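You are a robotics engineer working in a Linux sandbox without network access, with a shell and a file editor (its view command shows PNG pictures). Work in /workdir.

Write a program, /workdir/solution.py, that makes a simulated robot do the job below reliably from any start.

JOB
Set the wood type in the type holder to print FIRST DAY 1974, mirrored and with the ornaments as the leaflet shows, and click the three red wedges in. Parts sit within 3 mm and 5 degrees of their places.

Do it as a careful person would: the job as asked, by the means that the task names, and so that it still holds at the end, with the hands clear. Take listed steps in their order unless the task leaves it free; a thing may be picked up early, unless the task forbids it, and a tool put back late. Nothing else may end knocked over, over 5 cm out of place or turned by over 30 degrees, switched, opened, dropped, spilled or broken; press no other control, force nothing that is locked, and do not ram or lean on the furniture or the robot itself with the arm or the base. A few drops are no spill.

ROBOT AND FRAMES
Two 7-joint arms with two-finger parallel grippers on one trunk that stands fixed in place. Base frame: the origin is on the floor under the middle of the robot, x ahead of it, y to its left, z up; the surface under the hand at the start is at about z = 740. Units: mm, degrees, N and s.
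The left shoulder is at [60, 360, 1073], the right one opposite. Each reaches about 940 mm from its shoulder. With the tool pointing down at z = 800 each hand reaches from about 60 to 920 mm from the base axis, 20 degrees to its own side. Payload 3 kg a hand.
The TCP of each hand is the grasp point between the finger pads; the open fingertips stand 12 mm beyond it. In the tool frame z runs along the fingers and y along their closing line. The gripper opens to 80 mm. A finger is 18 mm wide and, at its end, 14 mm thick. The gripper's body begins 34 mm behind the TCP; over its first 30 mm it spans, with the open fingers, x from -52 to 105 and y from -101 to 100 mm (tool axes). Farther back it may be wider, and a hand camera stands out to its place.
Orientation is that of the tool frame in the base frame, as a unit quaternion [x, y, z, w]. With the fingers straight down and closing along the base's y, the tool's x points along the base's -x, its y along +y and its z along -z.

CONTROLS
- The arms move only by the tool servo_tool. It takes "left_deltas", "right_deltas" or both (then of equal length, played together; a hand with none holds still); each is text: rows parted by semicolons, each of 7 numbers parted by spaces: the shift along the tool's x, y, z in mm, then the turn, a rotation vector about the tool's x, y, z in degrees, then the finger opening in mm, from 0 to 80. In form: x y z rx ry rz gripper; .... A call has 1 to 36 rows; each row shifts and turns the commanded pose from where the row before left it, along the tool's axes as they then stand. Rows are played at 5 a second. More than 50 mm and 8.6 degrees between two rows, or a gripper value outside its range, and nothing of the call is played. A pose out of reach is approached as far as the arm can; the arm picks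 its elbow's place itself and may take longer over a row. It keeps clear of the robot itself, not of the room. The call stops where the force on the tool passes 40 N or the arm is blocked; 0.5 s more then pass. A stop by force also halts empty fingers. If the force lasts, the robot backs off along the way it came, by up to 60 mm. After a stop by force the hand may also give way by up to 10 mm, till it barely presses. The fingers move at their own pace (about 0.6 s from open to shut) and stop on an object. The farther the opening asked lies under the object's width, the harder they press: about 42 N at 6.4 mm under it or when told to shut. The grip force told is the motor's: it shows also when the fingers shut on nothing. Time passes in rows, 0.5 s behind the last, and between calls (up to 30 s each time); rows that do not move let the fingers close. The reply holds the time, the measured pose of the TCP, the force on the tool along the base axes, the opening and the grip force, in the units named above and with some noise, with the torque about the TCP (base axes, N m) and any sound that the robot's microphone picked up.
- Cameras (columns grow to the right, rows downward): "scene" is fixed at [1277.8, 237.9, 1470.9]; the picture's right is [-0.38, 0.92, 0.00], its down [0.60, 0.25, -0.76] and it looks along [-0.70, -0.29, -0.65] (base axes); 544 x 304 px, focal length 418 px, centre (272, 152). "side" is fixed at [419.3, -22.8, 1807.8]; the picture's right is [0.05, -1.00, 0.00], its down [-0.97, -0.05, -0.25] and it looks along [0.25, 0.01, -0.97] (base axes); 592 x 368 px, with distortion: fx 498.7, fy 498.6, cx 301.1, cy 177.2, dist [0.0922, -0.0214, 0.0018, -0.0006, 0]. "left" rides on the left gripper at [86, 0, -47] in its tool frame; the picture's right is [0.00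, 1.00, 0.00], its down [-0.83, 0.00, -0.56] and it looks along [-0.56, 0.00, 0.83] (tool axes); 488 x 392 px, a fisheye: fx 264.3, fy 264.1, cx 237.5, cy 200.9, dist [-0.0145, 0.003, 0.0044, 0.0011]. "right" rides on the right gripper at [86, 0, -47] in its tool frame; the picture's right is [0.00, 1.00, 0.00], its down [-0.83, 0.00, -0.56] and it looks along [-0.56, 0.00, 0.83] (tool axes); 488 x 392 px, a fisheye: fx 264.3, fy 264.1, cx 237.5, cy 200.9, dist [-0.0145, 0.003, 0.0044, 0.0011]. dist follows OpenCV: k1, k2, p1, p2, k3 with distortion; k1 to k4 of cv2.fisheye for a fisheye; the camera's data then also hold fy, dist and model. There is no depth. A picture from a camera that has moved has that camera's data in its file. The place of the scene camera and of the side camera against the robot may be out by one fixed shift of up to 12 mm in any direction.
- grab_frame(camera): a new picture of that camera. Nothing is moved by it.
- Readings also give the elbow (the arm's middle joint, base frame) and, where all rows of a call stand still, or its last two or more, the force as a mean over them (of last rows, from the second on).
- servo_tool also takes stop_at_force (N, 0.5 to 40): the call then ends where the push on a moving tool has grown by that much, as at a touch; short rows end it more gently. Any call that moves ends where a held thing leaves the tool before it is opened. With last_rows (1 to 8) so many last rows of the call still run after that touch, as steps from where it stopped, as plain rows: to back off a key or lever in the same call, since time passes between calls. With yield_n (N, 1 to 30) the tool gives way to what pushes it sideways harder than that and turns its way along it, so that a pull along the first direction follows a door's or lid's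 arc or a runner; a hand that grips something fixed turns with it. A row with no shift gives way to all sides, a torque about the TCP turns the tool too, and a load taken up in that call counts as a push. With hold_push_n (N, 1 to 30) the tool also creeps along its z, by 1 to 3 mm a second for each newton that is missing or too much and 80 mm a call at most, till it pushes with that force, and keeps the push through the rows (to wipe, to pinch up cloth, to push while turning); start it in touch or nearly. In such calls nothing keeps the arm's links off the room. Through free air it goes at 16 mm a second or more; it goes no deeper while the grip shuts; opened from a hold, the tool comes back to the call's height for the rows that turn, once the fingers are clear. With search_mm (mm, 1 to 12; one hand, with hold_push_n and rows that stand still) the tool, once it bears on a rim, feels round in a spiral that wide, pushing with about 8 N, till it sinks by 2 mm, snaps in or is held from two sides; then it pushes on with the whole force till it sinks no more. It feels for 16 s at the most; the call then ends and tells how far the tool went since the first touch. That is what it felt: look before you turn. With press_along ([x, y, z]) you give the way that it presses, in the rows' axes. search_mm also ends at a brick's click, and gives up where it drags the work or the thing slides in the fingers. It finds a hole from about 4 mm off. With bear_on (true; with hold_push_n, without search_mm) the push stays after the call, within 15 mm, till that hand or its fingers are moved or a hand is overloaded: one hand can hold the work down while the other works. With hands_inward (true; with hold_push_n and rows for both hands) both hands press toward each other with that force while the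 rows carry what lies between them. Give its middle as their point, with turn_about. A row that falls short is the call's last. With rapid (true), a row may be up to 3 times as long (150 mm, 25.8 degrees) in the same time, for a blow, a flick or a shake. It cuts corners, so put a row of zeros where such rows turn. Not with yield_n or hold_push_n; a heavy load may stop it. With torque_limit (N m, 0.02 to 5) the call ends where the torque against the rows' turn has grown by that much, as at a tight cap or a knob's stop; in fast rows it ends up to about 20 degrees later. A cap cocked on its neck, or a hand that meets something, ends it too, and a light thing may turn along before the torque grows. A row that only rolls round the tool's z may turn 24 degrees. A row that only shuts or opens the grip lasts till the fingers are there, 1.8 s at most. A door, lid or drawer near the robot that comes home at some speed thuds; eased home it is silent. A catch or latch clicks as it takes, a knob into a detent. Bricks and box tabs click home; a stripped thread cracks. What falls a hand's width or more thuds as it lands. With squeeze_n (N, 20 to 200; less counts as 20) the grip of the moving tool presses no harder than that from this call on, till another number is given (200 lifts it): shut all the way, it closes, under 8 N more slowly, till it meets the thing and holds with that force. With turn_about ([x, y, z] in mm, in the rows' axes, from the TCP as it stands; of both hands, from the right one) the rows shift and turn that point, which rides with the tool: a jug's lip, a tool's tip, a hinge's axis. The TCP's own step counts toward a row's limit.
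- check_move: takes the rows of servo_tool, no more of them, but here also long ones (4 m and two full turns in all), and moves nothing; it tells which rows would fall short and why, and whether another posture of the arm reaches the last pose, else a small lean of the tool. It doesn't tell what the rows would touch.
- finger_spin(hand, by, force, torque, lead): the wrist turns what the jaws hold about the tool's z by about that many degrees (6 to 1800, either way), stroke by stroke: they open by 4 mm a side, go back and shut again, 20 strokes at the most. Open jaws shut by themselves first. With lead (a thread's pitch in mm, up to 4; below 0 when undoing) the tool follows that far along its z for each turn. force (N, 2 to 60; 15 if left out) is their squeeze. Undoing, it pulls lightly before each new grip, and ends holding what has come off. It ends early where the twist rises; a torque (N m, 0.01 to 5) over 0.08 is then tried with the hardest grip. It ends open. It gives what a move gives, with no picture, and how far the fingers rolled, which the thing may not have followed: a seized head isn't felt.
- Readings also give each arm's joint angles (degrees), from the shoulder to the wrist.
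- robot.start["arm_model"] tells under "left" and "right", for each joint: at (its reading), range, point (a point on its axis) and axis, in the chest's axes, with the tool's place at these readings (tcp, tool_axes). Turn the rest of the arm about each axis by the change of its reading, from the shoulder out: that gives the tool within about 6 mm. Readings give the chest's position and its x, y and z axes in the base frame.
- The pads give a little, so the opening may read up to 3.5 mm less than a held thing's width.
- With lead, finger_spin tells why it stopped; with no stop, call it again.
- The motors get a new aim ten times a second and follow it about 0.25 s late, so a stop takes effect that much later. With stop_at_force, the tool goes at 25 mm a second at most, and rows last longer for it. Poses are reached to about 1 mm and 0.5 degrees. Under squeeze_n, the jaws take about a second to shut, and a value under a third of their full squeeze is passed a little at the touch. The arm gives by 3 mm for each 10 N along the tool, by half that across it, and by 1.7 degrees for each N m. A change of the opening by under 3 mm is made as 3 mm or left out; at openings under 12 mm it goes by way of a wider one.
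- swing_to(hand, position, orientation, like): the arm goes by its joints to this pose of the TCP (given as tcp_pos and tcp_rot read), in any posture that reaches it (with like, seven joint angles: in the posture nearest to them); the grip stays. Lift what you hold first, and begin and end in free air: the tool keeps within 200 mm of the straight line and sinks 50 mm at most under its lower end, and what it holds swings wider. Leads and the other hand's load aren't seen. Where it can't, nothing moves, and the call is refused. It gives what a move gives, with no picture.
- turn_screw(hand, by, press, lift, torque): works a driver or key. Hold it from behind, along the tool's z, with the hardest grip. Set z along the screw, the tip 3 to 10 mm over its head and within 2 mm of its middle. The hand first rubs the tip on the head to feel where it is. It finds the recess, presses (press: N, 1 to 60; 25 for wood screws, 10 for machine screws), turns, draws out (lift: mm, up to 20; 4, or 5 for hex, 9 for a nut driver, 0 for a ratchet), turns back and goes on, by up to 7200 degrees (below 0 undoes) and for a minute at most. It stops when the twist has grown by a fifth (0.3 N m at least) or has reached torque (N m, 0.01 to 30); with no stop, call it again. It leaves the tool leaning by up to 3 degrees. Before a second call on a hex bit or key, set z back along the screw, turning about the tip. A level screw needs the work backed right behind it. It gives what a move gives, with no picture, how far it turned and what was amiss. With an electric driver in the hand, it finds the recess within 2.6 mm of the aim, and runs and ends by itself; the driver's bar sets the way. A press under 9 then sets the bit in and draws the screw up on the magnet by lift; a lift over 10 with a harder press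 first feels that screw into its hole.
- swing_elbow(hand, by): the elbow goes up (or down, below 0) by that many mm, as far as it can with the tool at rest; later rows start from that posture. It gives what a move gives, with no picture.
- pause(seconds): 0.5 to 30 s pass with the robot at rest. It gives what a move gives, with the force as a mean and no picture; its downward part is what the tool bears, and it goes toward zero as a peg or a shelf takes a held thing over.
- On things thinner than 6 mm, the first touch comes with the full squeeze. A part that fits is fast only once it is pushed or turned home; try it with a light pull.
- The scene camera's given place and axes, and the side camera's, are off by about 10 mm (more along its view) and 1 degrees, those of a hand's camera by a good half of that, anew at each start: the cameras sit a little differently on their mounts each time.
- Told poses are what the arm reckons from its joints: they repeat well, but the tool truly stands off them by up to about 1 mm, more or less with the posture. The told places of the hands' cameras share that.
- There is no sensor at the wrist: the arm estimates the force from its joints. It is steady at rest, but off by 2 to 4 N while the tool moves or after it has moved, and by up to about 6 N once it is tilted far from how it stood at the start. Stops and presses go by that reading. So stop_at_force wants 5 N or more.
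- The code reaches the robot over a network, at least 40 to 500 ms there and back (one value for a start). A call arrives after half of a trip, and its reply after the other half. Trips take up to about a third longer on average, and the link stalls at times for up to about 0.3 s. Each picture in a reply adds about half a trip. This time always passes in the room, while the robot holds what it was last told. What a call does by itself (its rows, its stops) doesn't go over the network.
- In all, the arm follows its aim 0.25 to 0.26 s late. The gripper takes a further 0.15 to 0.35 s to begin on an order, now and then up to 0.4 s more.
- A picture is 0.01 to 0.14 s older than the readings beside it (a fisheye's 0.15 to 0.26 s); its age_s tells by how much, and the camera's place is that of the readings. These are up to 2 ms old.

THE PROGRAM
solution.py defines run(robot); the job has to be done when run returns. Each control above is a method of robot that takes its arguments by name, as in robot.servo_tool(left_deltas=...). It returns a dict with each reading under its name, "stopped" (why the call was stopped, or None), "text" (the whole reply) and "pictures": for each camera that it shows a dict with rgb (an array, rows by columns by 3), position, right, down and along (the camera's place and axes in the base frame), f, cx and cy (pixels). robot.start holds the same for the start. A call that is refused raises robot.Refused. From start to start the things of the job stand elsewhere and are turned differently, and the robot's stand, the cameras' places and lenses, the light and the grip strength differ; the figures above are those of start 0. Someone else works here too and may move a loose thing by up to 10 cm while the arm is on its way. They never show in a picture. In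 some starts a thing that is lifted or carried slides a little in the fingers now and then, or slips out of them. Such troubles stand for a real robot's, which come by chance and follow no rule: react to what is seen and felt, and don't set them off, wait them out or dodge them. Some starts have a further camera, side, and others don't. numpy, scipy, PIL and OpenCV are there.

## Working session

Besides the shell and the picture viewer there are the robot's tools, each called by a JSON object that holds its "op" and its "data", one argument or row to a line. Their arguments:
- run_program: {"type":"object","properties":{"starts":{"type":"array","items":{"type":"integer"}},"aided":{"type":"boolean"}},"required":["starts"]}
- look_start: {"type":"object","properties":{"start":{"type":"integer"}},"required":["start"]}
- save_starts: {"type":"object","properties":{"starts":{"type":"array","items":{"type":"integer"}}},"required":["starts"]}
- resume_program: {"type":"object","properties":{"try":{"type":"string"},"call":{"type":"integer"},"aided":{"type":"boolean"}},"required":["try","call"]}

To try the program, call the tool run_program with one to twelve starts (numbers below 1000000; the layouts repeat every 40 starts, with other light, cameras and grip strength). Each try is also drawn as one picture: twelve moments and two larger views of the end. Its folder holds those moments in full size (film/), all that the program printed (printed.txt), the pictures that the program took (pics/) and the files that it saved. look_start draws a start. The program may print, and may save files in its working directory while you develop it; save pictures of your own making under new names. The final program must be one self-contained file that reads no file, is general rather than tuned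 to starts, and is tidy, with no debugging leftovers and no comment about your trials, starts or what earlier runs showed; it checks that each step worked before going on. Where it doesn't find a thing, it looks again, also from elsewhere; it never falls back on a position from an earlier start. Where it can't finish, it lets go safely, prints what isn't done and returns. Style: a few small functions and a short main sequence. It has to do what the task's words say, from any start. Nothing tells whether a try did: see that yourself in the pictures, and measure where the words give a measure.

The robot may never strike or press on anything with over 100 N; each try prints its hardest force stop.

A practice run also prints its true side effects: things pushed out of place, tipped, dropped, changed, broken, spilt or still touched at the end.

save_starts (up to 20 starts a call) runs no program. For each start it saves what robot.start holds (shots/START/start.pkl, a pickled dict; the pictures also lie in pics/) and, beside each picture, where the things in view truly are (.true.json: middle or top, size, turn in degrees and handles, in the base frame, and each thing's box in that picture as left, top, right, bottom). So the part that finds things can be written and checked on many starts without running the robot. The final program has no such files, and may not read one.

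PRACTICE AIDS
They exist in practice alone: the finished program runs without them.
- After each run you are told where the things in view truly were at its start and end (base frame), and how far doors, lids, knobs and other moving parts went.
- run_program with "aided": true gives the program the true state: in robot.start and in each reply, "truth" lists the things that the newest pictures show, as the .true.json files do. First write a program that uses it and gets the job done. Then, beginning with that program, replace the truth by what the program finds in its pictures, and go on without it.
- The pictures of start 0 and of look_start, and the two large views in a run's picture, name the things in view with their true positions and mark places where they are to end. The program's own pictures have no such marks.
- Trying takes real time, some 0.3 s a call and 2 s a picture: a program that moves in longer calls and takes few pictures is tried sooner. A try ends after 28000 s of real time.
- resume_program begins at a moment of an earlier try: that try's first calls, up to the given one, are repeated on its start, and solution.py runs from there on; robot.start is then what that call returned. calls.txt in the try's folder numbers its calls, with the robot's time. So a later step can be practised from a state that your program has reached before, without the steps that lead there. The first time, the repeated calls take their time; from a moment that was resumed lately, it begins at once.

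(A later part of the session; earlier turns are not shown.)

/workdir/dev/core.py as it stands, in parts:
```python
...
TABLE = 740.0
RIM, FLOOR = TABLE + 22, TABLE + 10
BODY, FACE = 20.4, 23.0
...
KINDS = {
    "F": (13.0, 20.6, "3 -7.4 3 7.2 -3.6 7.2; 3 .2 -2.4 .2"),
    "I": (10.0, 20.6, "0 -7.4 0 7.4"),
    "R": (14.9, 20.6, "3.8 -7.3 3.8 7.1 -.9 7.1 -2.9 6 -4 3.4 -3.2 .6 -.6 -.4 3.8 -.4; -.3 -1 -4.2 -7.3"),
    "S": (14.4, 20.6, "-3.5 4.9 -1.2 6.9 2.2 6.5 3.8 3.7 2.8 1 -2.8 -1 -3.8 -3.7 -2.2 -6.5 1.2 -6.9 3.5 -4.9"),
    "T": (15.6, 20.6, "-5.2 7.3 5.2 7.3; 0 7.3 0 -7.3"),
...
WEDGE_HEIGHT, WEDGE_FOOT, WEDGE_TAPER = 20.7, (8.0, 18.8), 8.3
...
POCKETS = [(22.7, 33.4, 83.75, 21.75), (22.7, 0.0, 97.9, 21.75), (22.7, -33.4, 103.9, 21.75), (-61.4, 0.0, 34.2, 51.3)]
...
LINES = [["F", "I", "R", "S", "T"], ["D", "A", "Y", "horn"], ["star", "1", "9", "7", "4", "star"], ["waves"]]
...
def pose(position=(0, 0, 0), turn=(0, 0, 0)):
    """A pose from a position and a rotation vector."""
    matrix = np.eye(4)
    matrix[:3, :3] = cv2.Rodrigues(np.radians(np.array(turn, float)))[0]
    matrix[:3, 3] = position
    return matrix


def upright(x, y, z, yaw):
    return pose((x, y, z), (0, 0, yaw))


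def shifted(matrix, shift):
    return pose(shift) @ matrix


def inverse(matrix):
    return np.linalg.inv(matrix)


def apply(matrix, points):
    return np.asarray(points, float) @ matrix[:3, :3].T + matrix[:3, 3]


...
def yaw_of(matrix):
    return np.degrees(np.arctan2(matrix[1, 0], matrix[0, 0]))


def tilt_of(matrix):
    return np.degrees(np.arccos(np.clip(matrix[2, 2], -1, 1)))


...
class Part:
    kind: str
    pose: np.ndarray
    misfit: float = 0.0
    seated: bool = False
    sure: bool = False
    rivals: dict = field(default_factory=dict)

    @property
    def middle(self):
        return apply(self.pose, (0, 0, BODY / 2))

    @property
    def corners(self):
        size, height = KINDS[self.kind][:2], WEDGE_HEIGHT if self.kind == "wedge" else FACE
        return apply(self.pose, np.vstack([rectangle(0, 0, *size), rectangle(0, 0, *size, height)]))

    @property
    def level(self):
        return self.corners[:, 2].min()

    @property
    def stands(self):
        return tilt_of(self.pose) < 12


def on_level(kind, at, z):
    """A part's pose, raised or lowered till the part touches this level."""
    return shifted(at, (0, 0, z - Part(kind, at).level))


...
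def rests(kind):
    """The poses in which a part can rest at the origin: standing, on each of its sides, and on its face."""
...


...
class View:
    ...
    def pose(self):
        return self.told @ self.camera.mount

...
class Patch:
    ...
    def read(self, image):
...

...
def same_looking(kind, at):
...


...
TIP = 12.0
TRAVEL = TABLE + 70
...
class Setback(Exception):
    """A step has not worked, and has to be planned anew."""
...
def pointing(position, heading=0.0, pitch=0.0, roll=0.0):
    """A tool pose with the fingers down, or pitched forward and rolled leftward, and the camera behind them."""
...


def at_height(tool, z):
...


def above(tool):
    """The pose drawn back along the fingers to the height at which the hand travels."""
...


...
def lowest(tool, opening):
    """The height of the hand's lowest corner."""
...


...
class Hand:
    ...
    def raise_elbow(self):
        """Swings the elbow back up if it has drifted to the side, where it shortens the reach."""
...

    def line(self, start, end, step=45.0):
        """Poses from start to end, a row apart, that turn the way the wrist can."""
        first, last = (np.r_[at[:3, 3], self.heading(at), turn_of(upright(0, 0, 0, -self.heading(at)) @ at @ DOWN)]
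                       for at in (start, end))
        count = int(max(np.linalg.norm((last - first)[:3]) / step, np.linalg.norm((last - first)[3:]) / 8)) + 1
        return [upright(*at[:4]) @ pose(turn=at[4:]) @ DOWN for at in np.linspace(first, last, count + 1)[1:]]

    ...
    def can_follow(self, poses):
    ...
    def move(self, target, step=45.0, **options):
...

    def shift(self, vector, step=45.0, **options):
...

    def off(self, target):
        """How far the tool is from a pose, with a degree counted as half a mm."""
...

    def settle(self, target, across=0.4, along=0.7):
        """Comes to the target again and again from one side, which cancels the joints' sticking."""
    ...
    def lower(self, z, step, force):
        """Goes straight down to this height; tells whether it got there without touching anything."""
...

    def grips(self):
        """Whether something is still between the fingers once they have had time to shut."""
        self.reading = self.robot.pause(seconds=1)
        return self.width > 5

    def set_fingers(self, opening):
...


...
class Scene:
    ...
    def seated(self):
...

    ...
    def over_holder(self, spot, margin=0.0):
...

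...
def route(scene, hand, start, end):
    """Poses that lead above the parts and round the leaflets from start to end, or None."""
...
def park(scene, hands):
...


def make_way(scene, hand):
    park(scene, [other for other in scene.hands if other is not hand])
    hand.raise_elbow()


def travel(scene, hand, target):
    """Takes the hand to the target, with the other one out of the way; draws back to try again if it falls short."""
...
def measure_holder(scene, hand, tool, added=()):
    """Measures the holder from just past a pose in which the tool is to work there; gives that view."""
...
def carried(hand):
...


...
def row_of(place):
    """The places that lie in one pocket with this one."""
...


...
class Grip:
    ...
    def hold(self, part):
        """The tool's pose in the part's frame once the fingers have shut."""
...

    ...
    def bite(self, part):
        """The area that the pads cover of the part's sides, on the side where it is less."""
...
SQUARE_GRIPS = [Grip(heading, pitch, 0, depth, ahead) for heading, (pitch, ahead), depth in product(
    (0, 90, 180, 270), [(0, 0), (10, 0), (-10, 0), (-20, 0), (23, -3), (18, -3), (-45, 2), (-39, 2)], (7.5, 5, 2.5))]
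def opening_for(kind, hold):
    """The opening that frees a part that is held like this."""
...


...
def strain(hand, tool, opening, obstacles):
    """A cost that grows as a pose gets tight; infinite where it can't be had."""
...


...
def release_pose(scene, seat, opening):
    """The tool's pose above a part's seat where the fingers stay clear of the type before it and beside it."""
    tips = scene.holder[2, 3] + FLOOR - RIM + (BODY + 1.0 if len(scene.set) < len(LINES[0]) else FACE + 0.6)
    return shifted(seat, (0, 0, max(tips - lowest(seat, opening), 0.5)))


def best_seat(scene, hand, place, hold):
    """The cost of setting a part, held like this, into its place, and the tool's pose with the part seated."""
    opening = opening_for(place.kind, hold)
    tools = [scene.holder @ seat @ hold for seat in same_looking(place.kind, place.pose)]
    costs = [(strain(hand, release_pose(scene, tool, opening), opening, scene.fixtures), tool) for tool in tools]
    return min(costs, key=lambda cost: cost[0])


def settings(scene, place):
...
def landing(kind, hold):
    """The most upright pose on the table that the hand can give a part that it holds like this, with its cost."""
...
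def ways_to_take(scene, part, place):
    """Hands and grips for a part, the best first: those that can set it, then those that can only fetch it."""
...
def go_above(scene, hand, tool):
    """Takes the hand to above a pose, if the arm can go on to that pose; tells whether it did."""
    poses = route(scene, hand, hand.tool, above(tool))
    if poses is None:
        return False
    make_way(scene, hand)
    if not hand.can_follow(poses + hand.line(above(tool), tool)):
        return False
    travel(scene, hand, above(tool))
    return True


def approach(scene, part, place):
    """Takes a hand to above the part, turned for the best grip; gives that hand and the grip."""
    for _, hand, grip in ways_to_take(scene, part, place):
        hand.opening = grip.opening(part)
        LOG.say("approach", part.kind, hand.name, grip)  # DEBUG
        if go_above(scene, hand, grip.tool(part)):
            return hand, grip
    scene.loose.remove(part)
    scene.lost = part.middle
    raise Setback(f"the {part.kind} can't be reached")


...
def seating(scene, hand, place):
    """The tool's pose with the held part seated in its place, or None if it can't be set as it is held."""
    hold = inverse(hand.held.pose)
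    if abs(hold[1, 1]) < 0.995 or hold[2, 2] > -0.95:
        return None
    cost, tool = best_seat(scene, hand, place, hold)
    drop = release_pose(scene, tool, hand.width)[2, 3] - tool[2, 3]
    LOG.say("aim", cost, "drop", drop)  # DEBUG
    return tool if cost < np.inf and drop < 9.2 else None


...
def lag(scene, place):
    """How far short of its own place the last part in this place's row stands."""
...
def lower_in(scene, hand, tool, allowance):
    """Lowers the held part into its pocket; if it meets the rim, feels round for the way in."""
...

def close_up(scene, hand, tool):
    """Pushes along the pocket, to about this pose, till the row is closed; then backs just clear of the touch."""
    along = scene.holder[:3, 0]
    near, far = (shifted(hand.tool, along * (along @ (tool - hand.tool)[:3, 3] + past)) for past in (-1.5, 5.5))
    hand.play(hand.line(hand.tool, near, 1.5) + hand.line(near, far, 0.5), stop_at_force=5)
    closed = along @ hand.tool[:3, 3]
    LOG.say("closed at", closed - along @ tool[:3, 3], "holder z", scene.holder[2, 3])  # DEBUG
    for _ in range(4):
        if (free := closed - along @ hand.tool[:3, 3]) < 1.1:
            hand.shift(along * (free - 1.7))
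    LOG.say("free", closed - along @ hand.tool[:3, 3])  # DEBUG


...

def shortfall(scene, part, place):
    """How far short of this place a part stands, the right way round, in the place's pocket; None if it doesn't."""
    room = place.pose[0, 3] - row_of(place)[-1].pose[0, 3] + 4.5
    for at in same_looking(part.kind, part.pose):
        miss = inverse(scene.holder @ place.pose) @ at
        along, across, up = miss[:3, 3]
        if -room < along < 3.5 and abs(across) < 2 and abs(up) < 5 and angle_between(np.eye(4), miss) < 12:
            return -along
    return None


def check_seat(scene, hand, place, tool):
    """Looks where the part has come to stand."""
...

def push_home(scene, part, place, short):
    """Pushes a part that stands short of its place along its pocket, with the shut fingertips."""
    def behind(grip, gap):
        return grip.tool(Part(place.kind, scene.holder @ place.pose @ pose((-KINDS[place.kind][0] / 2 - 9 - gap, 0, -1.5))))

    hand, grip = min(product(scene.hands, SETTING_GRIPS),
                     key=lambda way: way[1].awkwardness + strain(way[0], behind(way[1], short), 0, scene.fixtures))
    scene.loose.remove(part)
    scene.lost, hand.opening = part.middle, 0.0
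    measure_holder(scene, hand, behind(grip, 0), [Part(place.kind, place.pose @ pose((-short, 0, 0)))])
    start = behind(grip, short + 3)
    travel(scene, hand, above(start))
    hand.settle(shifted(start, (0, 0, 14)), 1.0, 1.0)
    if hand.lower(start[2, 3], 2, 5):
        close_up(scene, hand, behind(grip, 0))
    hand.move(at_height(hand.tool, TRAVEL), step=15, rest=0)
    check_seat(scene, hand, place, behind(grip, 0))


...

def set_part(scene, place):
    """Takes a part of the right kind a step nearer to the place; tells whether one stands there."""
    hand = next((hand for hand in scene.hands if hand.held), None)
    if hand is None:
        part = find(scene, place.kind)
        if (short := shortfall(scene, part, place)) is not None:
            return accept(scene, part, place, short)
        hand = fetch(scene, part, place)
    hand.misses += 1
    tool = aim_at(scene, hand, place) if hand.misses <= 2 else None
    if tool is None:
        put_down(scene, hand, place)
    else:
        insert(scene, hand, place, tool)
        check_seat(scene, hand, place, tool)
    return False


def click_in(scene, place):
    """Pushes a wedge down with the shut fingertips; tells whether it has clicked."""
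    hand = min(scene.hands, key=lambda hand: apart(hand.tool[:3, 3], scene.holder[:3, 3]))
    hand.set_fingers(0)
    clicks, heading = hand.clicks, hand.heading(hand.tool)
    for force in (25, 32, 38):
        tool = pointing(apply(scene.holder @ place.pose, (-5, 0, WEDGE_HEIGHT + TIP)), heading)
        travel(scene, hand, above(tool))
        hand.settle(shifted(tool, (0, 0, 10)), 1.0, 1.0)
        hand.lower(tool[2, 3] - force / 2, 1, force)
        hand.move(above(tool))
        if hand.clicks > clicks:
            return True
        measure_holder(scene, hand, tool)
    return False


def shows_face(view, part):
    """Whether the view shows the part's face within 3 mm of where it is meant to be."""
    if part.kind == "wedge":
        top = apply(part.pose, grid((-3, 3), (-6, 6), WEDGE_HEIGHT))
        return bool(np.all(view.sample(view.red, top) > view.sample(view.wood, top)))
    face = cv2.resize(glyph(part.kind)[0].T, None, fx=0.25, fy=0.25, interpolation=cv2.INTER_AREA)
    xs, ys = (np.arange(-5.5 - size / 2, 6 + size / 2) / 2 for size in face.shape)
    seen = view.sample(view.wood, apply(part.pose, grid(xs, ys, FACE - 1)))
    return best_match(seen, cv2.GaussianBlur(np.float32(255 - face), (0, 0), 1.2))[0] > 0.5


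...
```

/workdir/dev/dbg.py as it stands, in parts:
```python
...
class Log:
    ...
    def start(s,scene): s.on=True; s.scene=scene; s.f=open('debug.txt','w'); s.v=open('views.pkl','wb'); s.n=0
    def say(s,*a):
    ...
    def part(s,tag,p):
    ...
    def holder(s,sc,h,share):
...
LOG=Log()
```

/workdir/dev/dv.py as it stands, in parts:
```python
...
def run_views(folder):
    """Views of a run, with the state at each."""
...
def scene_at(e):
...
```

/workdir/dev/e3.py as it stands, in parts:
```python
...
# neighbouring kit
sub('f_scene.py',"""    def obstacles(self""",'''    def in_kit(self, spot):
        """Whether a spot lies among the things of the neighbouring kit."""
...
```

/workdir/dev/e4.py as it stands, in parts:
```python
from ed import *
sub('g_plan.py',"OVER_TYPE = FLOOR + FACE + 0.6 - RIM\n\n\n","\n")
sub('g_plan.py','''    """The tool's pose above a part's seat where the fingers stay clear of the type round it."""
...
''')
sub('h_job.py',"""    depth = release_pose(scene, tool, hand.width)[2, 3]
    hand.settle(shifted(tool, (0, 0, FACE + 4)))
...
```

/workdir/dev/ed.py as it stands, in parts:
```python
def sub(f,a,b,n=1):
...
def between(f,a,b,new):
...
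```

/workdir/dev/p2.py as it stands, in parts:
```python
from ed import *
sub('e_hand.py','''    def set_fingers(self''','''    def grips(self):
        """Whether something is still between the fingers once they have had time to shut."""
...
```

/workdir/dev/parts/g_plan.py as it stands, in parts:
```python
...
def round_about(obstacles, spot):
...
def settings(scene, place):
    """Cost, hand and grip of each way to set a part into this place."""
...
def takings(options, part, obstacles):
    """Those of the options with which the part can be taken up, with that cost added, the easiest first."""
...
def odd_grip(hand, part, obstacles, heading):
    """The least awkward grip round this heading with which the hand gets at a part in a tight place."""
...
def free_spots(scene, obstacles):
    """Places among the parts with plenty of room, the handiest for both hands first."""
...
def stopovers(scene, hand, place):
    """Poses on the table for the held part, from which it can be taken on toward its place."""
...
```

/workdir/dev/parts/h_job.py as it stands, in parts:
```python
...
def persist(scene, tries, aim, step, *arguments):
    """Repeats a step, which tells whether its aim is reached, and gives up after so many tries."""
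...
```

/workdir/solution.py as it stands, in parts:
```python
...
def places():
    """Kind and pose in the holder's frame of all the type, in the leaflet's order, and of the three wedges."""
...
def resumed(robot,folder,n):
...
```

```bash
cd /workdir/dev; cp -r parts parts_034; cat ed.py; python - <<'EOF'
import re
def edit(f,a,b):
    s=open('parts/'+f).read(); assert s.count(a)==1,(f,a,s.count(a)); open('parts/'+f,'w').write(s.replace(a,b))
def swap(f,start,end,new):
    s=open('parts/'+f).read(); i=s.index(start); j=s.index(end,i); open('parts/'+f,'w').write(s[:i]+new+s[j:])

# posture
edit('e_hand.py','''    def line(self, start, end, step=45.0):''','''    @property
    def twisted(self):
        """Whether the shoulder has wound round toward the end of its range."""
        return abs(self.reading[f"{self.name}_joint angles"][0]) > 100

    def untwist(self):
        """Brings the arm back to a posture like its first one, with the tool where it is."""
        position, orientation = (self.reading[f"{self.name}_tcp_{what}"] for what in ("pos", "rot"))
        with suppress(self.robot.Refused):
            self.reading = self.robot.swing_to(hand=self.name, position=position, orientation=orientation,
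                                               like=self.robot.start[f"{self.name}_joint angles"])
        LOG.say("UNTWIST", self.reading[f"{self.name}_joint angles"])  # DEBUG

    def line(self, start, end, step=45.0):''')
edit('f_scene.py','''    park(scene, [other for other in scene.hands if other is not hand])
    hand.raise_elbow()''','''    """Parks the other hand, and gives this one a posture in which it has its full reach."""
    park(scene, [other for other in scene.hands if other is not hand or hand.twisted])
    if hand.twisted:
        hand.untwist()
    hand.raise_elbow()''')
edit('h_job.py','''    poses = route(scene, hand, hand.tool, above(tool))
    if poses is None:
        return False
    make_way(scene, hand)
    if not hand.can_follow(poses + hand.line(above(tool), tool)):
        return False''','''    make_way(scene, hand)
    poses = route(scene, hand, hand.tool, above(tool))
    if poses is None or not hand.can_follow(poses + hand.line(above(tool), tool)):
        return False''')

# lean
edit('g_plan.py','''(BODY + 1.0 if len(scene.set) < len(LINES[0]) else FACE + 0.6)''','''(BODY if len(scene.set) < len(LINES[0]) else FACE) + 1.0''')
edit('g_plan.py','''    """The cost of setting a part, held like this, into its place, and the tool's pose with the part seated."""
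    opening = opening_for(place.kind, hold)
    tools = [scene.holder @ seat @ hold for seat in same_looking(place.kind, place.pose)]''','''    """The cost of setting a part, held like this, into its place, and the tool's pose with the part seated.

    Narrow type leans back, so that it rocks toward its neighbour as it lands, not into the open pocket.
    """
    opening, narrow = opening_for(place.kind, hold), KINDS[place.kind][0] < 15 and place.kind != "wedge"
    seats = same_looking(place.kind, place.pose @ pose(turn=(0, -4.5 * narrow, 0)))
    tools = [scene.holder @ seat @ hold for seat in seats]''')
edit('h_job.py','drop < 9.2','drop < 9.8')

swap('h_job.py','def close_up(','def shortfall(','''def slide_to(scene, hand, tool, force):
    """Slides along the pocket, at the height of this pose, till level with it or till the row is closed."""
    along = scene.holder[:3, 0]
    for _ in range(3):
        if (way := along @ (tool - hand.tool)[:3, 3]) > 0.6:
            hand.move(at_height(shifted(hand.tool, way * along), tool[2, 3]), 1.2, stop_at_force=force)
    LOG.say("slid to", along @ (hand.tool - tool)[:3, 3], "z", hand.tool[2, 3] - tool[2, 3])  # DEBUG


def insert(scene, hand, place, tool):
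    """Sets the held part into its pocket, close up to its neighbour, and lets go."""
    def short_by(gap):
        return shifted(tool, -gap * scene.holder[:3, 0])

    if hand.off(tool) > 130:
        travel(scene, hand, above(tool))
    if place in row_of(place)[:-1]:
        lower_in(scene, hand, short_by(lag(scene, place) + 4.5), 1.2)
        slide_to(scene, hand, release_pose(scene, short_by(1.1), hand.width), 7)
    else:
        lower_in(scene, hand, short_by(0.3 * (place.kind == "wedge")), 2.5)
    scene.lost, hand.held = carried(hand).middle, None
    hand.set_fingers(hand.width + 3.6)
    hand.rise()


''')
edit('e_hand.py','''    def grips(self):''','''    def rise(self):
        self.move(at_height(self.tool, TRAVEL), step=15, rest=0)

    def grips(self):''')

swap('h_job.py','def push_home(','def set_part(','''def point_at(scene, spot, added=(), turns=(0, 180), pitches=(0, 8, -8, 16, -16)):
    """Takes shut fingertips to just above a spot in the holder's frame; gives the hand and its pose at the spot."""
    def tool(turn, pitch):
        return pointing(apply(scene.holder, spot), yaw_of(scene.holder) + turn, pitch) @ pose((0, 0, -TIP))

    costs = {(hand, turn, pitch): abs(pitch) / 3 + strain(hand, tool(turn, pitch), 0, scene.fixtures)
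             for hand, turn, pitch in product(scene.hands, turns, pitches)}
    for hand, *way in sorted((way for way in costs if costs[way] < np.inf), key=costs.get):
        hand.opening = 0.0
        if go_above(scene, hand, tool(*way)):
            measure_holder(scene, hand, tool(*way), added)
            travel(scene, hand, above(tool(*way)))
            hand.settle(at_height(tool(*way), RIM + 28), 0.6, 0.6)
            return hand, tool(*way)
    raise Setback("the holder is out of reach")


def push_home(scene, place, short, added=()):
    """Pushes a row together from behind a part that stands so far short of this place; gives the hand."""
    hand, tool = point_at(scene, apply(place.pose, (-KINDS[place.kind][0] / 2 - 12 - short, 0, 15)), added)
    if hand.lower(tool[2, 3], 2, 7):
        slide_to(scene, hand, shifted(tool, (short + 4) * scene.holder[:3, 0]), 5)
    hand.rise()
    return hand


def drag_clear(scene, part):
    """Drags a part that lies in a pocket to where fingers fit before and behind it; gives where it is then."""
    x, y, _ = apply(inverse(scene.holder), part.middle)
    middle, row, length, _ = min(POCKETS[:3], key=lambda pocket: abs(pocket[1] - y))
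    front = min([middle + length / 2] + [other.corners[:, 0].min() for other in scene.set if other.pose[1, 3] == row])
    back, top = middle - length / 2, part.corners[:, 2].max() - RIM
    way = max(min((front + back) / 2, front - 32), back + 12) - x
    if part.stands or part.level > FLOOR + 3 or not back < x < front or abs(way) < 3:
        return part.middle
    hand, tool = point_at(scene, (np.clip(x, back + 16, front - 17), row, top), turns=(90, 270), pitches=(0, 5, -5))
    hand.lower(tool[2, 3] - 2, 1, 5)
    if hand.tool[2, 3] < tool[2, 3] + 1.2:
        hand.shift(way * scene.holder[:3, 0], 1.5, hold_push_n=5)
    hand.rise()
    return part.middle + way * scene.holder[:3, 0]


def accept(scene, part, place, short):
    """Counts a part as set if the next one can close the gap before it, or else pushes it on; tells which."""
    scene.loose.remove(part)
    standing = Part(place.kind, place.pose @ pose((-short, 0, 0)))
    if short < 7 or place is row_of(place)[-2]:
        scene.set.append(standing)
        return True
    scene.lost = part.middle
    hand = push_home(scene, place, short, [standing])
    check_seat(scene, hand, place, hand.tool)
    return False


''')
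edit('h_job.py','''            return accept(scene, part, place, short)
''','''            return accept(scene, part, place, short)
        if place.kind == "wedge" and not scene.over_holder(part.middle):
            push_home(scene, row_of(place)[-2], 10)
''')
edit('h_job.py','''    scene.lost = part.middle
    raise Setback(f"the {part.kind} can't be reached")''','''    scene.lost = part.middle
    scene.lost = drag_clear(scene, part)
    raise Setback(f"the {part.kind} can't be gripped where it is")''')
swap('h_job.py','def click_in(','def shows_face(','''def click_in(scene, place):
    """Pushes a wedge down with the shut fingertips; tells whether it has clicked."""
    for force in (25, 32, 38):
        hand, tool = point_at(scene, apply(place.pose, (-5, 0, WEDGE_HEIGHT)))
        clicks = hand.clicks
        hand.lower(tool[2, 3] - force / 2, 1, force)
        hand.rise()
        if hand.clicks > clicks:
            return True
    return False


''')
EOF
sh build.sh; python -m pyflakes core.py; grep -n "heard: snap" -B3 -A1 ../runs/034_start139/debug.txt | cut -c1-140 | tail -12
```

```text
def sub(f,a,b,n=1):
    p='/workdir/dev/parts/'+f; s=open(p).read(); assert a in s,(f,a); open(p,'w').write(s.replace(a,b) if n==0 else s.replace(a,b,n))
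def between(f,a,b,new):
    p='/workdir/dev/parts/'+f; s=open(p).read(); i=s.index(a); j=s.index(b,i+1) if b else len(s); open(p,'w').write(s[:i]+new+s[j:])
--
684- 886   move l [727.7  92.  810.1] hd -68 err [0.  0.1 0.1] w 0.0 F [-2.   1.  -0.3] t 851.80  
685- 887   move l [713.45 128.48 810.  ] hd -68 err [ 0.05 -0.08  0.3 ] w 0.0 F [-0.7  0.5  0.1] t 853.20  
686- 888   move l [713.45 128.48 793.3 ] hd -68 err [ 0.15  0.22 -0.4 ] w 0.0 F [-1.1  1.5 -1. ] t 854.90  
687: 893   move l [713.6 128.7 770.8] hd -68 err [ 0.6 -0.1 13.1] w 0.0 F [-1.6  2.   3.4] t 860.10 {'stop_at_force': 25} ['heard: snap', "s
688- 894   move l [713.45 128.48 810.  ] hd -68 err [-1.05 -0.08 -0.4 ] w 0.0 F [-0.2 -0.3 -1.2] t 861.30  
--
715- 922   move l [760.9 101.5 809.8] hd -67 err [ 0.  -0.1  0.2] w 0.0 F [-0.5  0.3 -0.3] t 897.30  
716- 923   move l [745.85 138.15 810.  ] hd -67 err [0.15 0.15 0.4 ] w 0.0 F [-0.8  1.4 -0.9] t 898.70  
717- 924   move l [745.85 138.15 792.92] hd -67 err [ 0.15 -0.05 -0.22] w 0.0 F [-1.1  2.   0.1] t 900.50  
718: 928   move l [746.   138.1  770.42] hd -67 err [ 0.4  -0.1  13.48] w 0.0 F [-2.5  1.4  3.5] t 905.70 {'stop_at_force': 25} ['heard: sna
719- 929   move l [745.85 138.15 810.  ] hd -67 err [-0.95 -0.65 -0.9 ] w 0.0 F [ 0.1  2.4 -0.1] t 906.90  
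python3.13: No module named pyflakes
```

```bash
cd /workdir/dev; python - <<'EOF'
from ed import *
sub('h_job.py','RIM + 28), 0.6, 0.6)','RIM + 32), 0.6, 0.6)')
sub('h_job.py','if short < 7 or place is row_of(place)[-2]:','if place not in row_of(place)[:-1] or short < (3.5 if place is row_of(place)[-2] else 7):')
sub('h_job.py','push_home(scene, row_of(place)[-2], 10)','push_home(scene, row_of(place)[-2], 6)')
sub('h_job.py','part.level > FLOOR + 3 or not','abs(part.level - FLOOR) > 3 or not')
sub('h_job.py','''    hand, tool = point_at(scene, (np.clip''','''    LOG.say("DRAG", x, way, top)  # DEBUG
    hand, tool = point_at(scene, (np.clip''')
sub('dbg.py','','') if 0 else None
EOF
cat > exp/cont.py <<'EOF'

def run(robot):
    scene=resumed(robot,'FOLDER_',VIEW_)
    PRE_
    try:
        for place in places()[len(scene.set):][:COUNT_]:
            persist(scene, 20, f"setting the {place.kind}", set_part, place)
            if place.kind == "wedge":
                persist(scene, 3, "clicking a wedge in", click_in, place)
    except GiveUp as trouble:
        print("GIVEUP",trouble)
    hand=scene.hands[0]
    if TWIST_:
        travel(scene,hand,pointing((582,268,900)))
        hand.reading=robot.swing_to(hand='left',position=[582,268,900],orientation=hand.reading['left_tcp_rot'],like=[160,-60,-100,110,-60,70,0])
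        LOG.say('JOINTS',hand.reading['left_joint angles'])
        travel(scene,hand,pointing((641,-65,850),-90))
        LOG.say('JOINTS',hand.reading['left_joint angles'])
EOF
cat > cont.sh <<'EOF'
#!/bin/sh
sed "s/FOLDER_/$1/; s/VIEW_/$2/; s/COUNT_/$3/; s/PRE_/$4/; s/TWIST_/${5:-False}/" /workdir/dev/exp/cont.py > /workdir/dev/exp/cont_.py; sh /workdir/dev/exp.sh cont_
EOF
sh cont.sh 034_start144 37 2 "scene.lost=np.array([708,100,760.])" True; python -c "import ast;ast.parse(open('/workdir/solution.py').read())"
```

```text
(no output)
```

{"op": "resume_program", "data": {
  "try": "034_start144",
  "call": 113
}}

```text
start 144: the program ran to its end; ended at 1170 s after 415 calls; force stops 0; side effects: none; picture: runs/040_start144/film.png
truly, at the start (base frame, mm): type holder middle [675.0, 140.0, 751.0], turned -90.0 degrees; letter f type middle [791.0, 175.0, 752.0], turned -64.0 degrees; letter i type middle [711.0, 305.0, 752.0], turned 19.0 degrees; letter r type middle [617.0, 380.0, 752.0], turned 25.0 degrees; letter s type middle [803.0, 88.0, 752.0], turned -56.0 degrees; letter t type middle [670.0, 283.0, 752.0], turned -54.0 degrees; letter d type middle [566.0, 132.0, 752.0], turned -153.0 degrees; letter a type middle [491.0, 24.0, 752.0], turned 118.0 degrees; letter y type middle [776.0, 355.0, 752.0], turned 134.0 degrees; post horn type middle [657.0, -79.0, 752.0], turned 152.0 degrees; star type middle [628.0, 292.0, 752.0], turned -89.0 degrees; figure one type middle [550.0, -82.0, 752.0], turned 117.0 degrees; figure nine type middle [684.0, 475.0, 752.0], turned -124.0 degrees; figure seven type middle [774.0, 458.0, 752.0], turned -87.0 degrees; figure four type middle [796.0, 298.0, 752.0], turned 44.0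 degrees; star type middle [569.0, 233.0, 752.0], turned -179.0 degrees
truly, at the end (base frame, mm): type holder middle [675.0, 140.0, 751.0], turned -90.0 degrees; letter f type middle [709.0, 82.0, 762.0], turned -90.0 degrees; letter i type middle [561.0, 59.0, 745.0], turned -160.0 degrees; letter r type middle [617.0, 380.0, 752.0], turned 25.0 degrees; letter s type middle [803.0, 88.0, 752.0], turned -56.0 degrees; letter t type middle [670.0, 283.0, 752.0], turned -54.0 degrees; letter d type middle [566.0, 132.0, 752.0], turned -153.0 degrees; letter a type middle [491.0, 24.0, 752.0], turned 118.0 degrees; letter y type middle [776.0, 355.0, 752.0], turned 134.0 degrees; post horn type middle [657.0, -79.0, 752.0], turned 152.0 degrees; star type middle [628.0, 292.0, 752.0], turned -89.0 degrees; figure one type middle [550.0, -82.0, 752.0], turned 117.0 degrees; figure nine type middle [684.0, 475.0, 752.0], turned -124.0 degrees; figure seven type middle [774.0, 458.0, 752.0], turned -87.0 degrees; figure four type middle [796.0, 298.0, 752.0], turned 44.0 degrees; star type middle [569.0, 233.0, 752.0], turned -179.0 degrees
While setting the I: the I can't be gripped where it is.
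GIVEUP setting the I has failed
```

```bash
cd /workdir/runs; grep -v "move\| view \| hold \|holder" 040*/debug.txt | cut -c1-150; grep -A8 DRAG 040*/debug.txt | tail -0; grep hold_push 040*/debug.txt | cut -c1-250
```

```text
  35 examined I [707.84 110.56 755.  ] yaw -0.0 up 0.00 misfit 0.05
  36 note I [707.84 110.56 755.  ] yaw -0.0 up 0.00 misfit 0.05
 126 DRAG 30.23 -15.01 -2.00
 158 SETBACK the I can't be gripped where it is
 191 examined I [708.16 124.37 755.  ] yaw 0.1 up 0.00 misfit 0.05
 191 note I [708.16 124.37 755.  ] yaw 0.1 up 0.00 misfit 0.05
 192 approach I left Grip(heading=270, pitch=0, roll=0, depth=5, ahead=0, aside=0.0)
 202 note I [707.31 124.53 755.  ] yaw 0.4 up 0.00 misfit 0.04
 213 put down [558.23  70.05 745.  ] tilt 90.00 tool tilt 0.00
 238 examined I [560.    59.72 745.  ] yaw 9.6 up 0.00 misfit 0.04
 239 note I [560.    59.72 745.  ] yaw 9.6 up 0.00 misfit 0.04
 239 approach I left Grip(heading=180, pitch=0, roll=0, depth=5, ahead=0, aside=0.0)
 248 note I [559.94  60.15 745.  ] yaw 9.3 up 0.00 misfit 0.03
 258 put down [550.42  56.51 745.  ] tilt 90.00 tool tilt 0.00
 281 examined I [560.35  59.72 745.  ] yaw -160.7 up 0.00 misfit 0.04
 281 note I [560.35  59.72 745.  ] yaw -160.7 up 0.00 misfit 0.04
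 282 approach I left Grip(heading=0, pitch=0, roll=0, depth=5, ahead=0, aside=0.0)
 291 note I [560.43  60.11 745.  ] yaw -160.7 up 0.00 misfit 0.03
 302 put down [550.42  56.51 745.  ] tilt 90.00 tool tilt 0.00
 328 examined I [561.47  59.42 745.  ] yaw -159.8 up 0.00 misfit 0.05
 329 note I [561.47  59.42 745.  ] yaw -159.8 up 0.00 misfit 0.05
 329 approach I left Grip(heading=0, pitch=0, roll=0, depth=5, ahead=0, aside=0.0)
 338 note I [561.41  59.89 745.  ] yaw -160.2 up 0.00 misfit 0.03
 348 put down [550.42  56.51 745.  ] tilt 90.00 tool tilt 0.00
 375 examined I [561.36  59.98 745.  ] yaw 19.8 up 0.00 misfit 0.04
 376 note I [561.36  59.98 745.  ] yaw 19.8 up 0.00 misfit 0.04
 376 approach I left Grip(heading=180, pitch=0, roll=0, depth=5, ahead=0, aside=0.0)
 384 note I [561.38  60.48 745.  ] yaw 20.2 up 0.00 misfit 0.03
 392 put down [550.42  56.51 745.  ] tilt 90.00 tool tilt 0.00
 413 examined I [559.6   59.07 745.  ] yaw -160.0 up 0.00 misfit 0.05
 413 note I [559.6   59.07 745.  ] yaw -160.0 up 0.00 misfit 0.05
 414 approach I left Grip(heading=0, pitch=0, roll=0, depth=5, ahead=0, aside=0.0)
 420 note I [559.17  59.28 745.  ] yaw -160.3 up 0.00 misfit 0.03
 428 put down [550.42  56.51 745.  ] tilt 90.00 tool tilt 0.00
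 449 examined I [559.    59.52 745.  ] yaw 20.1 up 0.00 misfit 0.05
 450 note I [559.    59.52 745.  ] yaw 20.1 up 0.00 misfit 0.05
 450 approach I left Grip(heading=180, pitch=0, roll=0, depth=5, ahead=0, aside=0.0)
 456 note I [558.87  60.07 745.  ] yaw 19.9 up 0.00 misfit 0.04
 466 put down [550.42  56.51 745.  ] tilt 90.00 tool tilt 0.00
 489 examined I [559.95  58.71 745.  ] yaw 19.7 up 0.00 misfit 0.05
 490 note I [559.95  58.71 745.  ] yaw 19.7 up 0.00 misfit 0.05
 490 approach I left Grip(heading=180, pitch=0, roll=0, depth=5, ahead=0, aside=0.0)
 497 note I [559.92  59.23 745.  ] yaw 19.8 up 0.00 misfit 0.03
 504 put down [550.42  56.51 745.  ] tilt 90.00 tool tilt 0.00
 525 examined I [561.81  59.97 745.  ] yaw -160.3 up 0.00 misfit 0.05
 526 note I [561.81  59.97 745.  ] yaw -160.3 up 0.00 misfit 0.05
 526 approach I left Grip(heading=0, pitch=0, roll=0, depth=5, ahead=0, aside=0.0)
 535 note I [561.66  60.33 745.  ] yaw -160.1 up 0.00 misfit 0.03
 542 put down [550.42  56.51 745.  ] tilt 90.00 tool tilt 0.00
 567 examined I [561.72  59.52 745.  ] yaw 20.0 up 0.00 misfit 0.05
 567 note I [561.72  59.52 745.  ] yaw 20.0 up 0.00 misfit 0.05
 568 approach I left Grip(heading=180, pitch=0, roll=0, depth=5, ahead=0, aside=0.0)
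 575 note I [561.68  59.94 745.  ] yaw 20.1 up 0.00 misfit 0.03
 585 put down [550.42  56.51 745.  ] tilt 90.00 tool tilt 0.00
 610 examined I [558.82  59.78 745.  ] yaw 19.8 up 0.00 misfit 0.05
 610 note I [558.82  59.78 745.  ] yaw 19.8 up 0.00 misfit 0.05
 611 approach I left Grip(heading=180, pitch=0, roll=0, depth=5, ahead=0, aside=0.0)
 619 note I [558.48  60.57 745.  ] yaw 19.5 up 0.00 misfit 0.03
 628 put down [550.42  56.51 745.  ] tilt 90.00 tool tilt 0.00
 652 examined I [560.36  58.69 745.  ] yaw 19.6 up 0.00 misfit 0.05
 652 note I [560.36  58.69 745.  ] yaw 19.6 up 0.00 misfit 0.05
 653 approach I left Grip(heading=180, pitch=0, roll=0, depth=5, ahead=0, aside=0.0)
 659 note I [560.3   59.22 745.  ] yaw 19.4 up 0.00 misfit 0.03
 668 put down [550.42  56.51 745.  ] tilt 90.00 tool tilt 0.00
 692 examined I [559.4   58.97 745.  ] yaw 19.4 up 0.00 misfit 0.05
 693 note I [559.4   58.97 745.  ] yaw 19.4 up 0.00 misfit 0.05
 693 approach I left Grip(heading=180, pitch=0, roll=0, depth=5, ahead=0, aside=0.0)
 701 note I [559.2   59.51 745.  ] yaw 19.4 up 0.00 misfit 0.03
 709 put down [550.42  56.51 745.  ] tilt 90.00 tool tilt 0.00
 730 examined I [561.15  60.05 745.  ] yaw 20.0 up 0.00 misfit 0.05
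 731 note I [561.15  60.05 745.  ] yaw 20.0 up 0.00 misfit 0.05
 731 approach I left Grip(heading=180, pitch=0, roll=0, depth=5, ahead=0, aside=0.0)
 738 note I [561.19  60.48 745.  ] yaw 20.2 up 0.00 misfit 0.04
 745 put down [550.42  56.51 745.  ] tilt 90.00 tool tilt 0.00
 768 examined I [559.69  58.5  745.  ] yaw 19.6 up 0.00 misfit 0.05
 768 note I [559.69  58.5  745.  ] yaw 19.6 up 0.00 misfit 0.05
 769 approach I left Grip(heading=180, pitch=0, roll=0, depth=5, ahead=0, aside=0.0)
 775 note I [559.67  59.19 745.  ] yaw 19.6 up 0.00 misfit 0.03
 784 put down [550.42  56.51 745.  ] tilt 90.00 tool tilt 0.00
 807 examined I [560.14  58.47 745.  ] yaw 19.9 up 0.00 misfit 0.04
 808 note I [560.14  58.47 745.  ] yaw 19.9 up 0.00 misfit 0.04
 808 approach I left Grip(heading=180, pitch=0, roll=0, depth=5, ahead=0, aside=0.0)
 814 note I [559.86  58.99 745.  ] yaw 20.0 up 0.00 misfit 0.04
 823 put down [550.42  56.51 745.  ] tilt 90.00 tool tilt 0.00
 846 examined I [558.33  59.83 745.  ] yaw 19.6 up 0.00 misfit 0.05
 846 note I [558.33  59.83 745.  ] yaw 19.6 up 0.00 misfit 0.05
 847 approach I left Grip(heading=180, pitch=0, roll=0, depth=5, ahead=0, aside=0.0)
 853 note I [558.21  60.43 745.  ] yaw 19.6 up 0.00 misfit 0.03
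 859 put down [550.42  56.51 745.  ] tilt 90.00 tool tilt 0.00
 879 examined I [562.04  59.73 745.  ] yaw 20.5 up 0.00 misfit 0.04
 879 note I [562.04  59.73 745.  ] yaw 20.5 up 0.00 misfit 0.04
 880 approach I left Grip(heading=180, pitch=0, roll=0, depth=5, ahead=0, aside=0.0)
 886 note I [562.12  60.05 745.  ] yaw 20.6 up 0.00 misfit 0.03
 894 put down [550.42  56.51 745.  ] tilt 90.00 tool tilt 0.00
 918 examined I [559.09  60.27 745.  ] yaw -160.5 up 0.00 misfit 0.05
 918 note I [559.09  60.27 745.  ] yaw -160.5 up 0.00 misfit 0.05
 919 approach I left Grip(heading=0, pitch=0, roll=0, depth=5, ahead=0, aside=0.0)
 925 note I [558.8   60.82 745.  ] yaw -160.3 up 0.00 misfit 0.03
 933 put down [550.42  56.51 745.  ] tilt 90.00 tool tilt 0.00
 956 examined I [559.61  59.03 745.  ] yaw -160.1 up 0.00 misfit 0.05
 956 note I [559.61  59.03 745.  ] yaw -160.1 up 0.00 misfit 0.05
 965 JOINTS [116.3, -45.0, -103.4, 127.0, -56.5, 56.5, 47.4]
 968 elbow [-121.0, 576.9, 1237.0] [-46.1, 336.0, 1381.0]
 971 JOINTS [22.8, 47.1, 16.7, 83.6, -15.3, 51.9, -45.8]
 157   move l [707.81 125.91 771.31] hd -0 err [ 0.49 -1.01 -0.01] w 0.0 F [-3.4 -4.4  5.5] t 286.90 {'hold_push_n': 5} 
```

```bash
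cd /workdir/dev; cat > t81.py <<'EOF'
from dv import *
L=run_views('/workdir/runs/034_start144'); sc=scene_at(L[37]); sc.loose=[]
for kind in sys.argv[1:]:
    place=[p for p in places() if p.kind==kind][0]
    for n,rest in enumerate(rests(kind)[1:],1):
        out=[]
        for yaw in (20,110,200):
            part=Part(kind,upright(560,-40,TABLE,yaw)@rest); sc.loose=[part]
            c,h,g=next(ways_to_take(sc,part,place)); lc,at=landing(kind,g.hold(part))
            out.append('c%.0f p%.0f d%.1f b%.0f->%.0f'%(c,g.pitch,g.depth,g.bite(part),tilt_of(at)))
        print(kind,n,out)
part=Part('I',upright(560,-40,TABLE,20)@rests('I')[1])
for g in SQUARE_GRIPS:
    if g.heading in(0,180) and abs(g.pitch)>30: 
        lc,at=landing('I',g.hold(part)); print(g.heading,g.pitch,g.depth,'bite %.0f'%g.bite(part),'low %.1f'%(lowest(g.tool(part),30)-TABLE),lc,at is not None and tilt_of(at))
EOF
python t81.py I 1 F wedge horn waves
```

```text
I 1 ['c16 p23 d2.5 b37->11', 'c16 p23 d2.5 b37->11', 'c16 p23 d2.5 b37->11']
I 2 ['c16 p23 d2.5 b37->11', 'c16 p23 d2.5 b37->11', 'c16 p23 d2.5 b37->11']
I 3 ['c13 p23 d7.5 b109->11', 'c13 p23 d7.5 b109->11', 'c13 p23 d7.5 b109->11']
I 4 ['c13 p23 d7.5 b109->11', 'c13 p23 d7.5 b109->11', 'c13 p23 d7.5 b109->11']
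I 5 ['c43 p23 d7.5 b110->101', 'c43 p23 d7.5 b110->101', 'c43 p23 d7.5 b110->101']
1 1 ['c15 p23 d2.5 b37->11', 'c15 p23 d2.5 b37->11', 'c15 p23 d2.5 b37->11']
1 2 ['c15 p23 d2.5 b37->11', 'c15 p23 d2.5 b37->11', 'c15 p23 d2.5 b37->11']
1 3 ['c13 p23 d7.5 b109->11', 'c13 p23 d7.5 b109->11', 'c13 p23 d7.5 b109->11']
1 4 ['c13 p23 d7.5 b109->11', 'c13 p23 d7.5 b109->11', 'c13 p23 d7.5 b109->11']
1 5 ['c43 p23 d7.5 b110->101', 'c43 p23 d7.5 b110->101', 'c43 p23 d7.5 b110->101']
F 1 ['c14 p23 d5.0 b74->11', 'c14 p23 d5.0 b74->11', 'c14 p23 d5.0 b74->11']
F 2 ['c14 p23 d5.0 b74->11', 'c14 p23 d5.0 b74->11', 'c14 p23 d5.0 b74->11']
F 3 ['c13 p23 d7.5 b109->11', 'c13 p23 d7.5 b109->11', 'c13 p23 d7.5 b109->11']
F 4 ['c13 p23 d7.5 b109->11', 'c13 p23 d7.5 b109->11', 'c13 p23 d7.5 b109->11']
F 5 ['c43 p23 d7.5 b110->101', 'c43 p23 d7.5 b110->101', 'c43 p23 d7.5 b110->101']
wedge 1 ['c14 p23 d5.0 b74->11', 'c14 p23 d5.0 b74->11', 'c14 p23 d5.0 b74->11']
wedge 2 ['c14 p23 d5.0 b74->11', 'c14 p23 d5.0 b74->11', 'c14 p23 d5.0 b74->11']
wedge 3 ['c13 p23 d7.5 b109->11', 'c13 p23 d7.5 b109->11', 'c13 p23 d7.5 b109->11']
wedge 4 ['c13 p23 d7.5 b109->11', 'c13 p23 d7.5 b109->11', 'c13 p23 d7.5 b109->11']
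wedge 5 ['c43 p23 d7.5 b110->101', 'c43 p23 d7.5 b110->101', 'c43 p23 d7.5 b110->101']
horn 1 ['c11 p23 d5.0 b75->8', 'c10 p23 d5.0 b75->8', 'c10 p23 d5.0 b75->8']
horn 2 ['c10 p23 d5.0 b75->8', 'c10 p23 d5.0 b75->8', 'c11 p23 d5.0 b75->8']
horn 3 ['c13 p23 d7.5 b109->11', 'c13 p23 d7.5 b109->11', 'c13 p23 d7.5 b109->11']
horn 4 ['c13 p23 d7.5 b109->11', 'c13 p23 d7.5 b109->11', 'c13 p23 d7.5 b109->11']
horn 5 ['c40 p23 d7.5 b147->98', 'c40 p23 d7.5 b147->98', 'c40 p23 d7.5 b147->98']
waves 1 ['c11 p23 d5.0 b75->8', 'c10 p23 d5.0 b75->8', 'c10 p23 d5.0 b75->8']
waves 2 ['c10 p23 d5.0 b75->8', 'c10 p23 d5.0 b75->8', 'c11 p23 d5.0 b75->8']
waves 3 ['c10 p23 d7.5 b111->8', 'c10 p23 d7.5 b111->8', 'c10 p23 d7.5 b111->8']
waves 4 ['c10 p23 d7.5 b111->8', 'c10 p23 d7.5 b111->8', 'c10 p23 d7.5 b111->8']
waves 5 ['c40 p23 d7.5 b150->98', 'c40 p23 d7.5 b147->98', 'c40 p23 d7.5 b150->98']
0 -45 7.5 bite 107 low -3.9 43.333333333333336 90.0
0 -45 5 bite 83 low -1.4 37.333333333333336 90.0
0 -45 2.5 bite 55 low 1.1 32.666666666666664 90.0
0 -39 7.5 bite 110 low -3.2 41.333333333333336 90.0
0 -39 5 bite 82 low -0.7 35.333333333333336 90.0
0 -39 2.5 bite 52 low 1.8 32.666666666666664 90.0
180 -45 7.5 bite 107 low -3.9 43.333333333333336 90.0
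180 -45 5 bite 83 low -1.4 37.333333333333336 90.0
180 -45 2.5 bite 55 low 1.1 32.666666666666664 90.0
180 -39 7.5 bite 110 low -3.2 41.333333333333336 90.0
180 -39 5 bite 82 low -0.7 35.333333333333336 90.0
180 -39 2.5 bite 52 low 1.8 32.666666666666664 90.0
```

```bash
cd /workdir/dev; python - <<'EOF'
from ed import *
between('g_plan.py','def landing(','def odd_grip(','''def landing(kind, hold):
    """The most upright rest that the hand can give a part held like this: cost, pose on touching, pose at rest."""
    opening = opening_for(kind, hold)
    for rest, lean in product(rests(kind), (0, 4, -4, 8, -8, 11, -11, 14, -14, 17, -17, 20, -20, 23, -23)):
        at = on_level(kind, pose(turn=lean * (rest @ hold)[:3, 1]) @ rest, TABLE)
        if lowest(at @ hold, opening) > TABLE + 2 and (at @ hold)[2, 2] < -0.5:
            return (tilt_of(rest) + 2 * abs(lean)) / 3, at, on_level(kind, rest, TABLE)
    return np.inf, None, None


def fetchings(scene, part):
    """Cost, hand and grip of each square way to take a part up and put it down; the more upright, the cheaper."""
    costs = {grip: landing(part.kind, grip.hold(part))[0] + grip.cost(part)
             for grip in SQUARE_GRIPS if grip.bite(part) > 45 or not part.stands}
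    return [(costs[grip], hand, grip) for hand, grip in product(scene.hands, costs)]


''')
between('g_plan.py','''    costs = {grip: landing(part.kind, grip.hold(part))[0] + grip.cost(part)
             for grip in SQUARE_GRIPS if grip.bite(part) > 45 or not part.stands}
    yield''','    hands = [hand for','''    yield from takings(fetchings(scene, part), part, near)[:12]
''')
between('g_plan.py','def stopovers(',None,'''def stopovers(scene, hand, place):
    """Poses on the table for the held part, from which it can be taken on toward its place."""
    hold, obstacles = inverse(hand.held.pose), scene.obstacles()
    _, touching, rest = landing(place.kind, hold)
    if rest is None:
        return
    options = settings(scene, place) if tilt_of(rest) < 45 else fetchings(scene, Part(place.kind, rest))
    options = [option for option in options if option[0] < min(cost for cost, *_ in options) + 12]
    for spot in free_spots(scene, obstacles)[:180:3]:
        near, costs = round_about(obstacles, (*spot[:2], TABLE)), {}
        for yaw in range(0, 360, 20):
            cost = strain(hand, upright(*spot, yaw) @ touching @ hold, opening_for(place.kind, hold), near)
            if cost < np.inf and (onward := takings(options, Part(place.kind, upright(*spot, yaw) @ rest), near)):
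                costs[yaw] = cost + onward[0][0]
        yield from [upright(*spot, yaw) @ touching for yaw in sorted(costs, key=costs.get)[:2]]


''')
EOF
sh build.sh; cat > t82.py <<'EOF'
from dv import *
L=run_views('/workdir/runs/040_start144'); e=[e for e in L if e['held']][1]; sc=scene_at(e)
hand=sc.hands[0]; hand.held=Part(*e['held']); t=time.time()
place=places()[1]
for at,_ in zip(stopovers(sc,hand,place),range(3)):
    part=Part('I',at); c,h,g=next(ways_to_take(sc,part,place)); print(at[:3,3],c,h.name,g,time.time()-t)
EOF
python t82.py; tail -c 300 parts/g_plan.py | cat -A | tail -4; head -c 100 parts/h_job.py
```

```text
[565.1   51.17 745.  ] 15.636539891178131 left Grip(heading=90, pitch=23, roll=0, depth=2.5, ahead=-3, aside=0.0) 1.4131426811218262
[554.9   68.83 745.  ] 15.87915523389271 right Grip(heading=90, pitch=23, roll=0, depth=2.5, ahead=-3, aside=0.0) 1.8718440532684326
[454.9   91.17 745.  ] 15.671644842762095 left Grip(heading=90, pitch=23, roll=0, depth=2.5, ahead=-3, aside=0.0) 2.5233538150787354
                costs[yaw] = cost + onward[0][0]$
        yield from [upright(*spot, yaw) @ touching for yaw in sorted(costs, key=costs.get)[:2]]$
$
$
# ---------------------------------------------------------------- taking a part up and putting it d
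```

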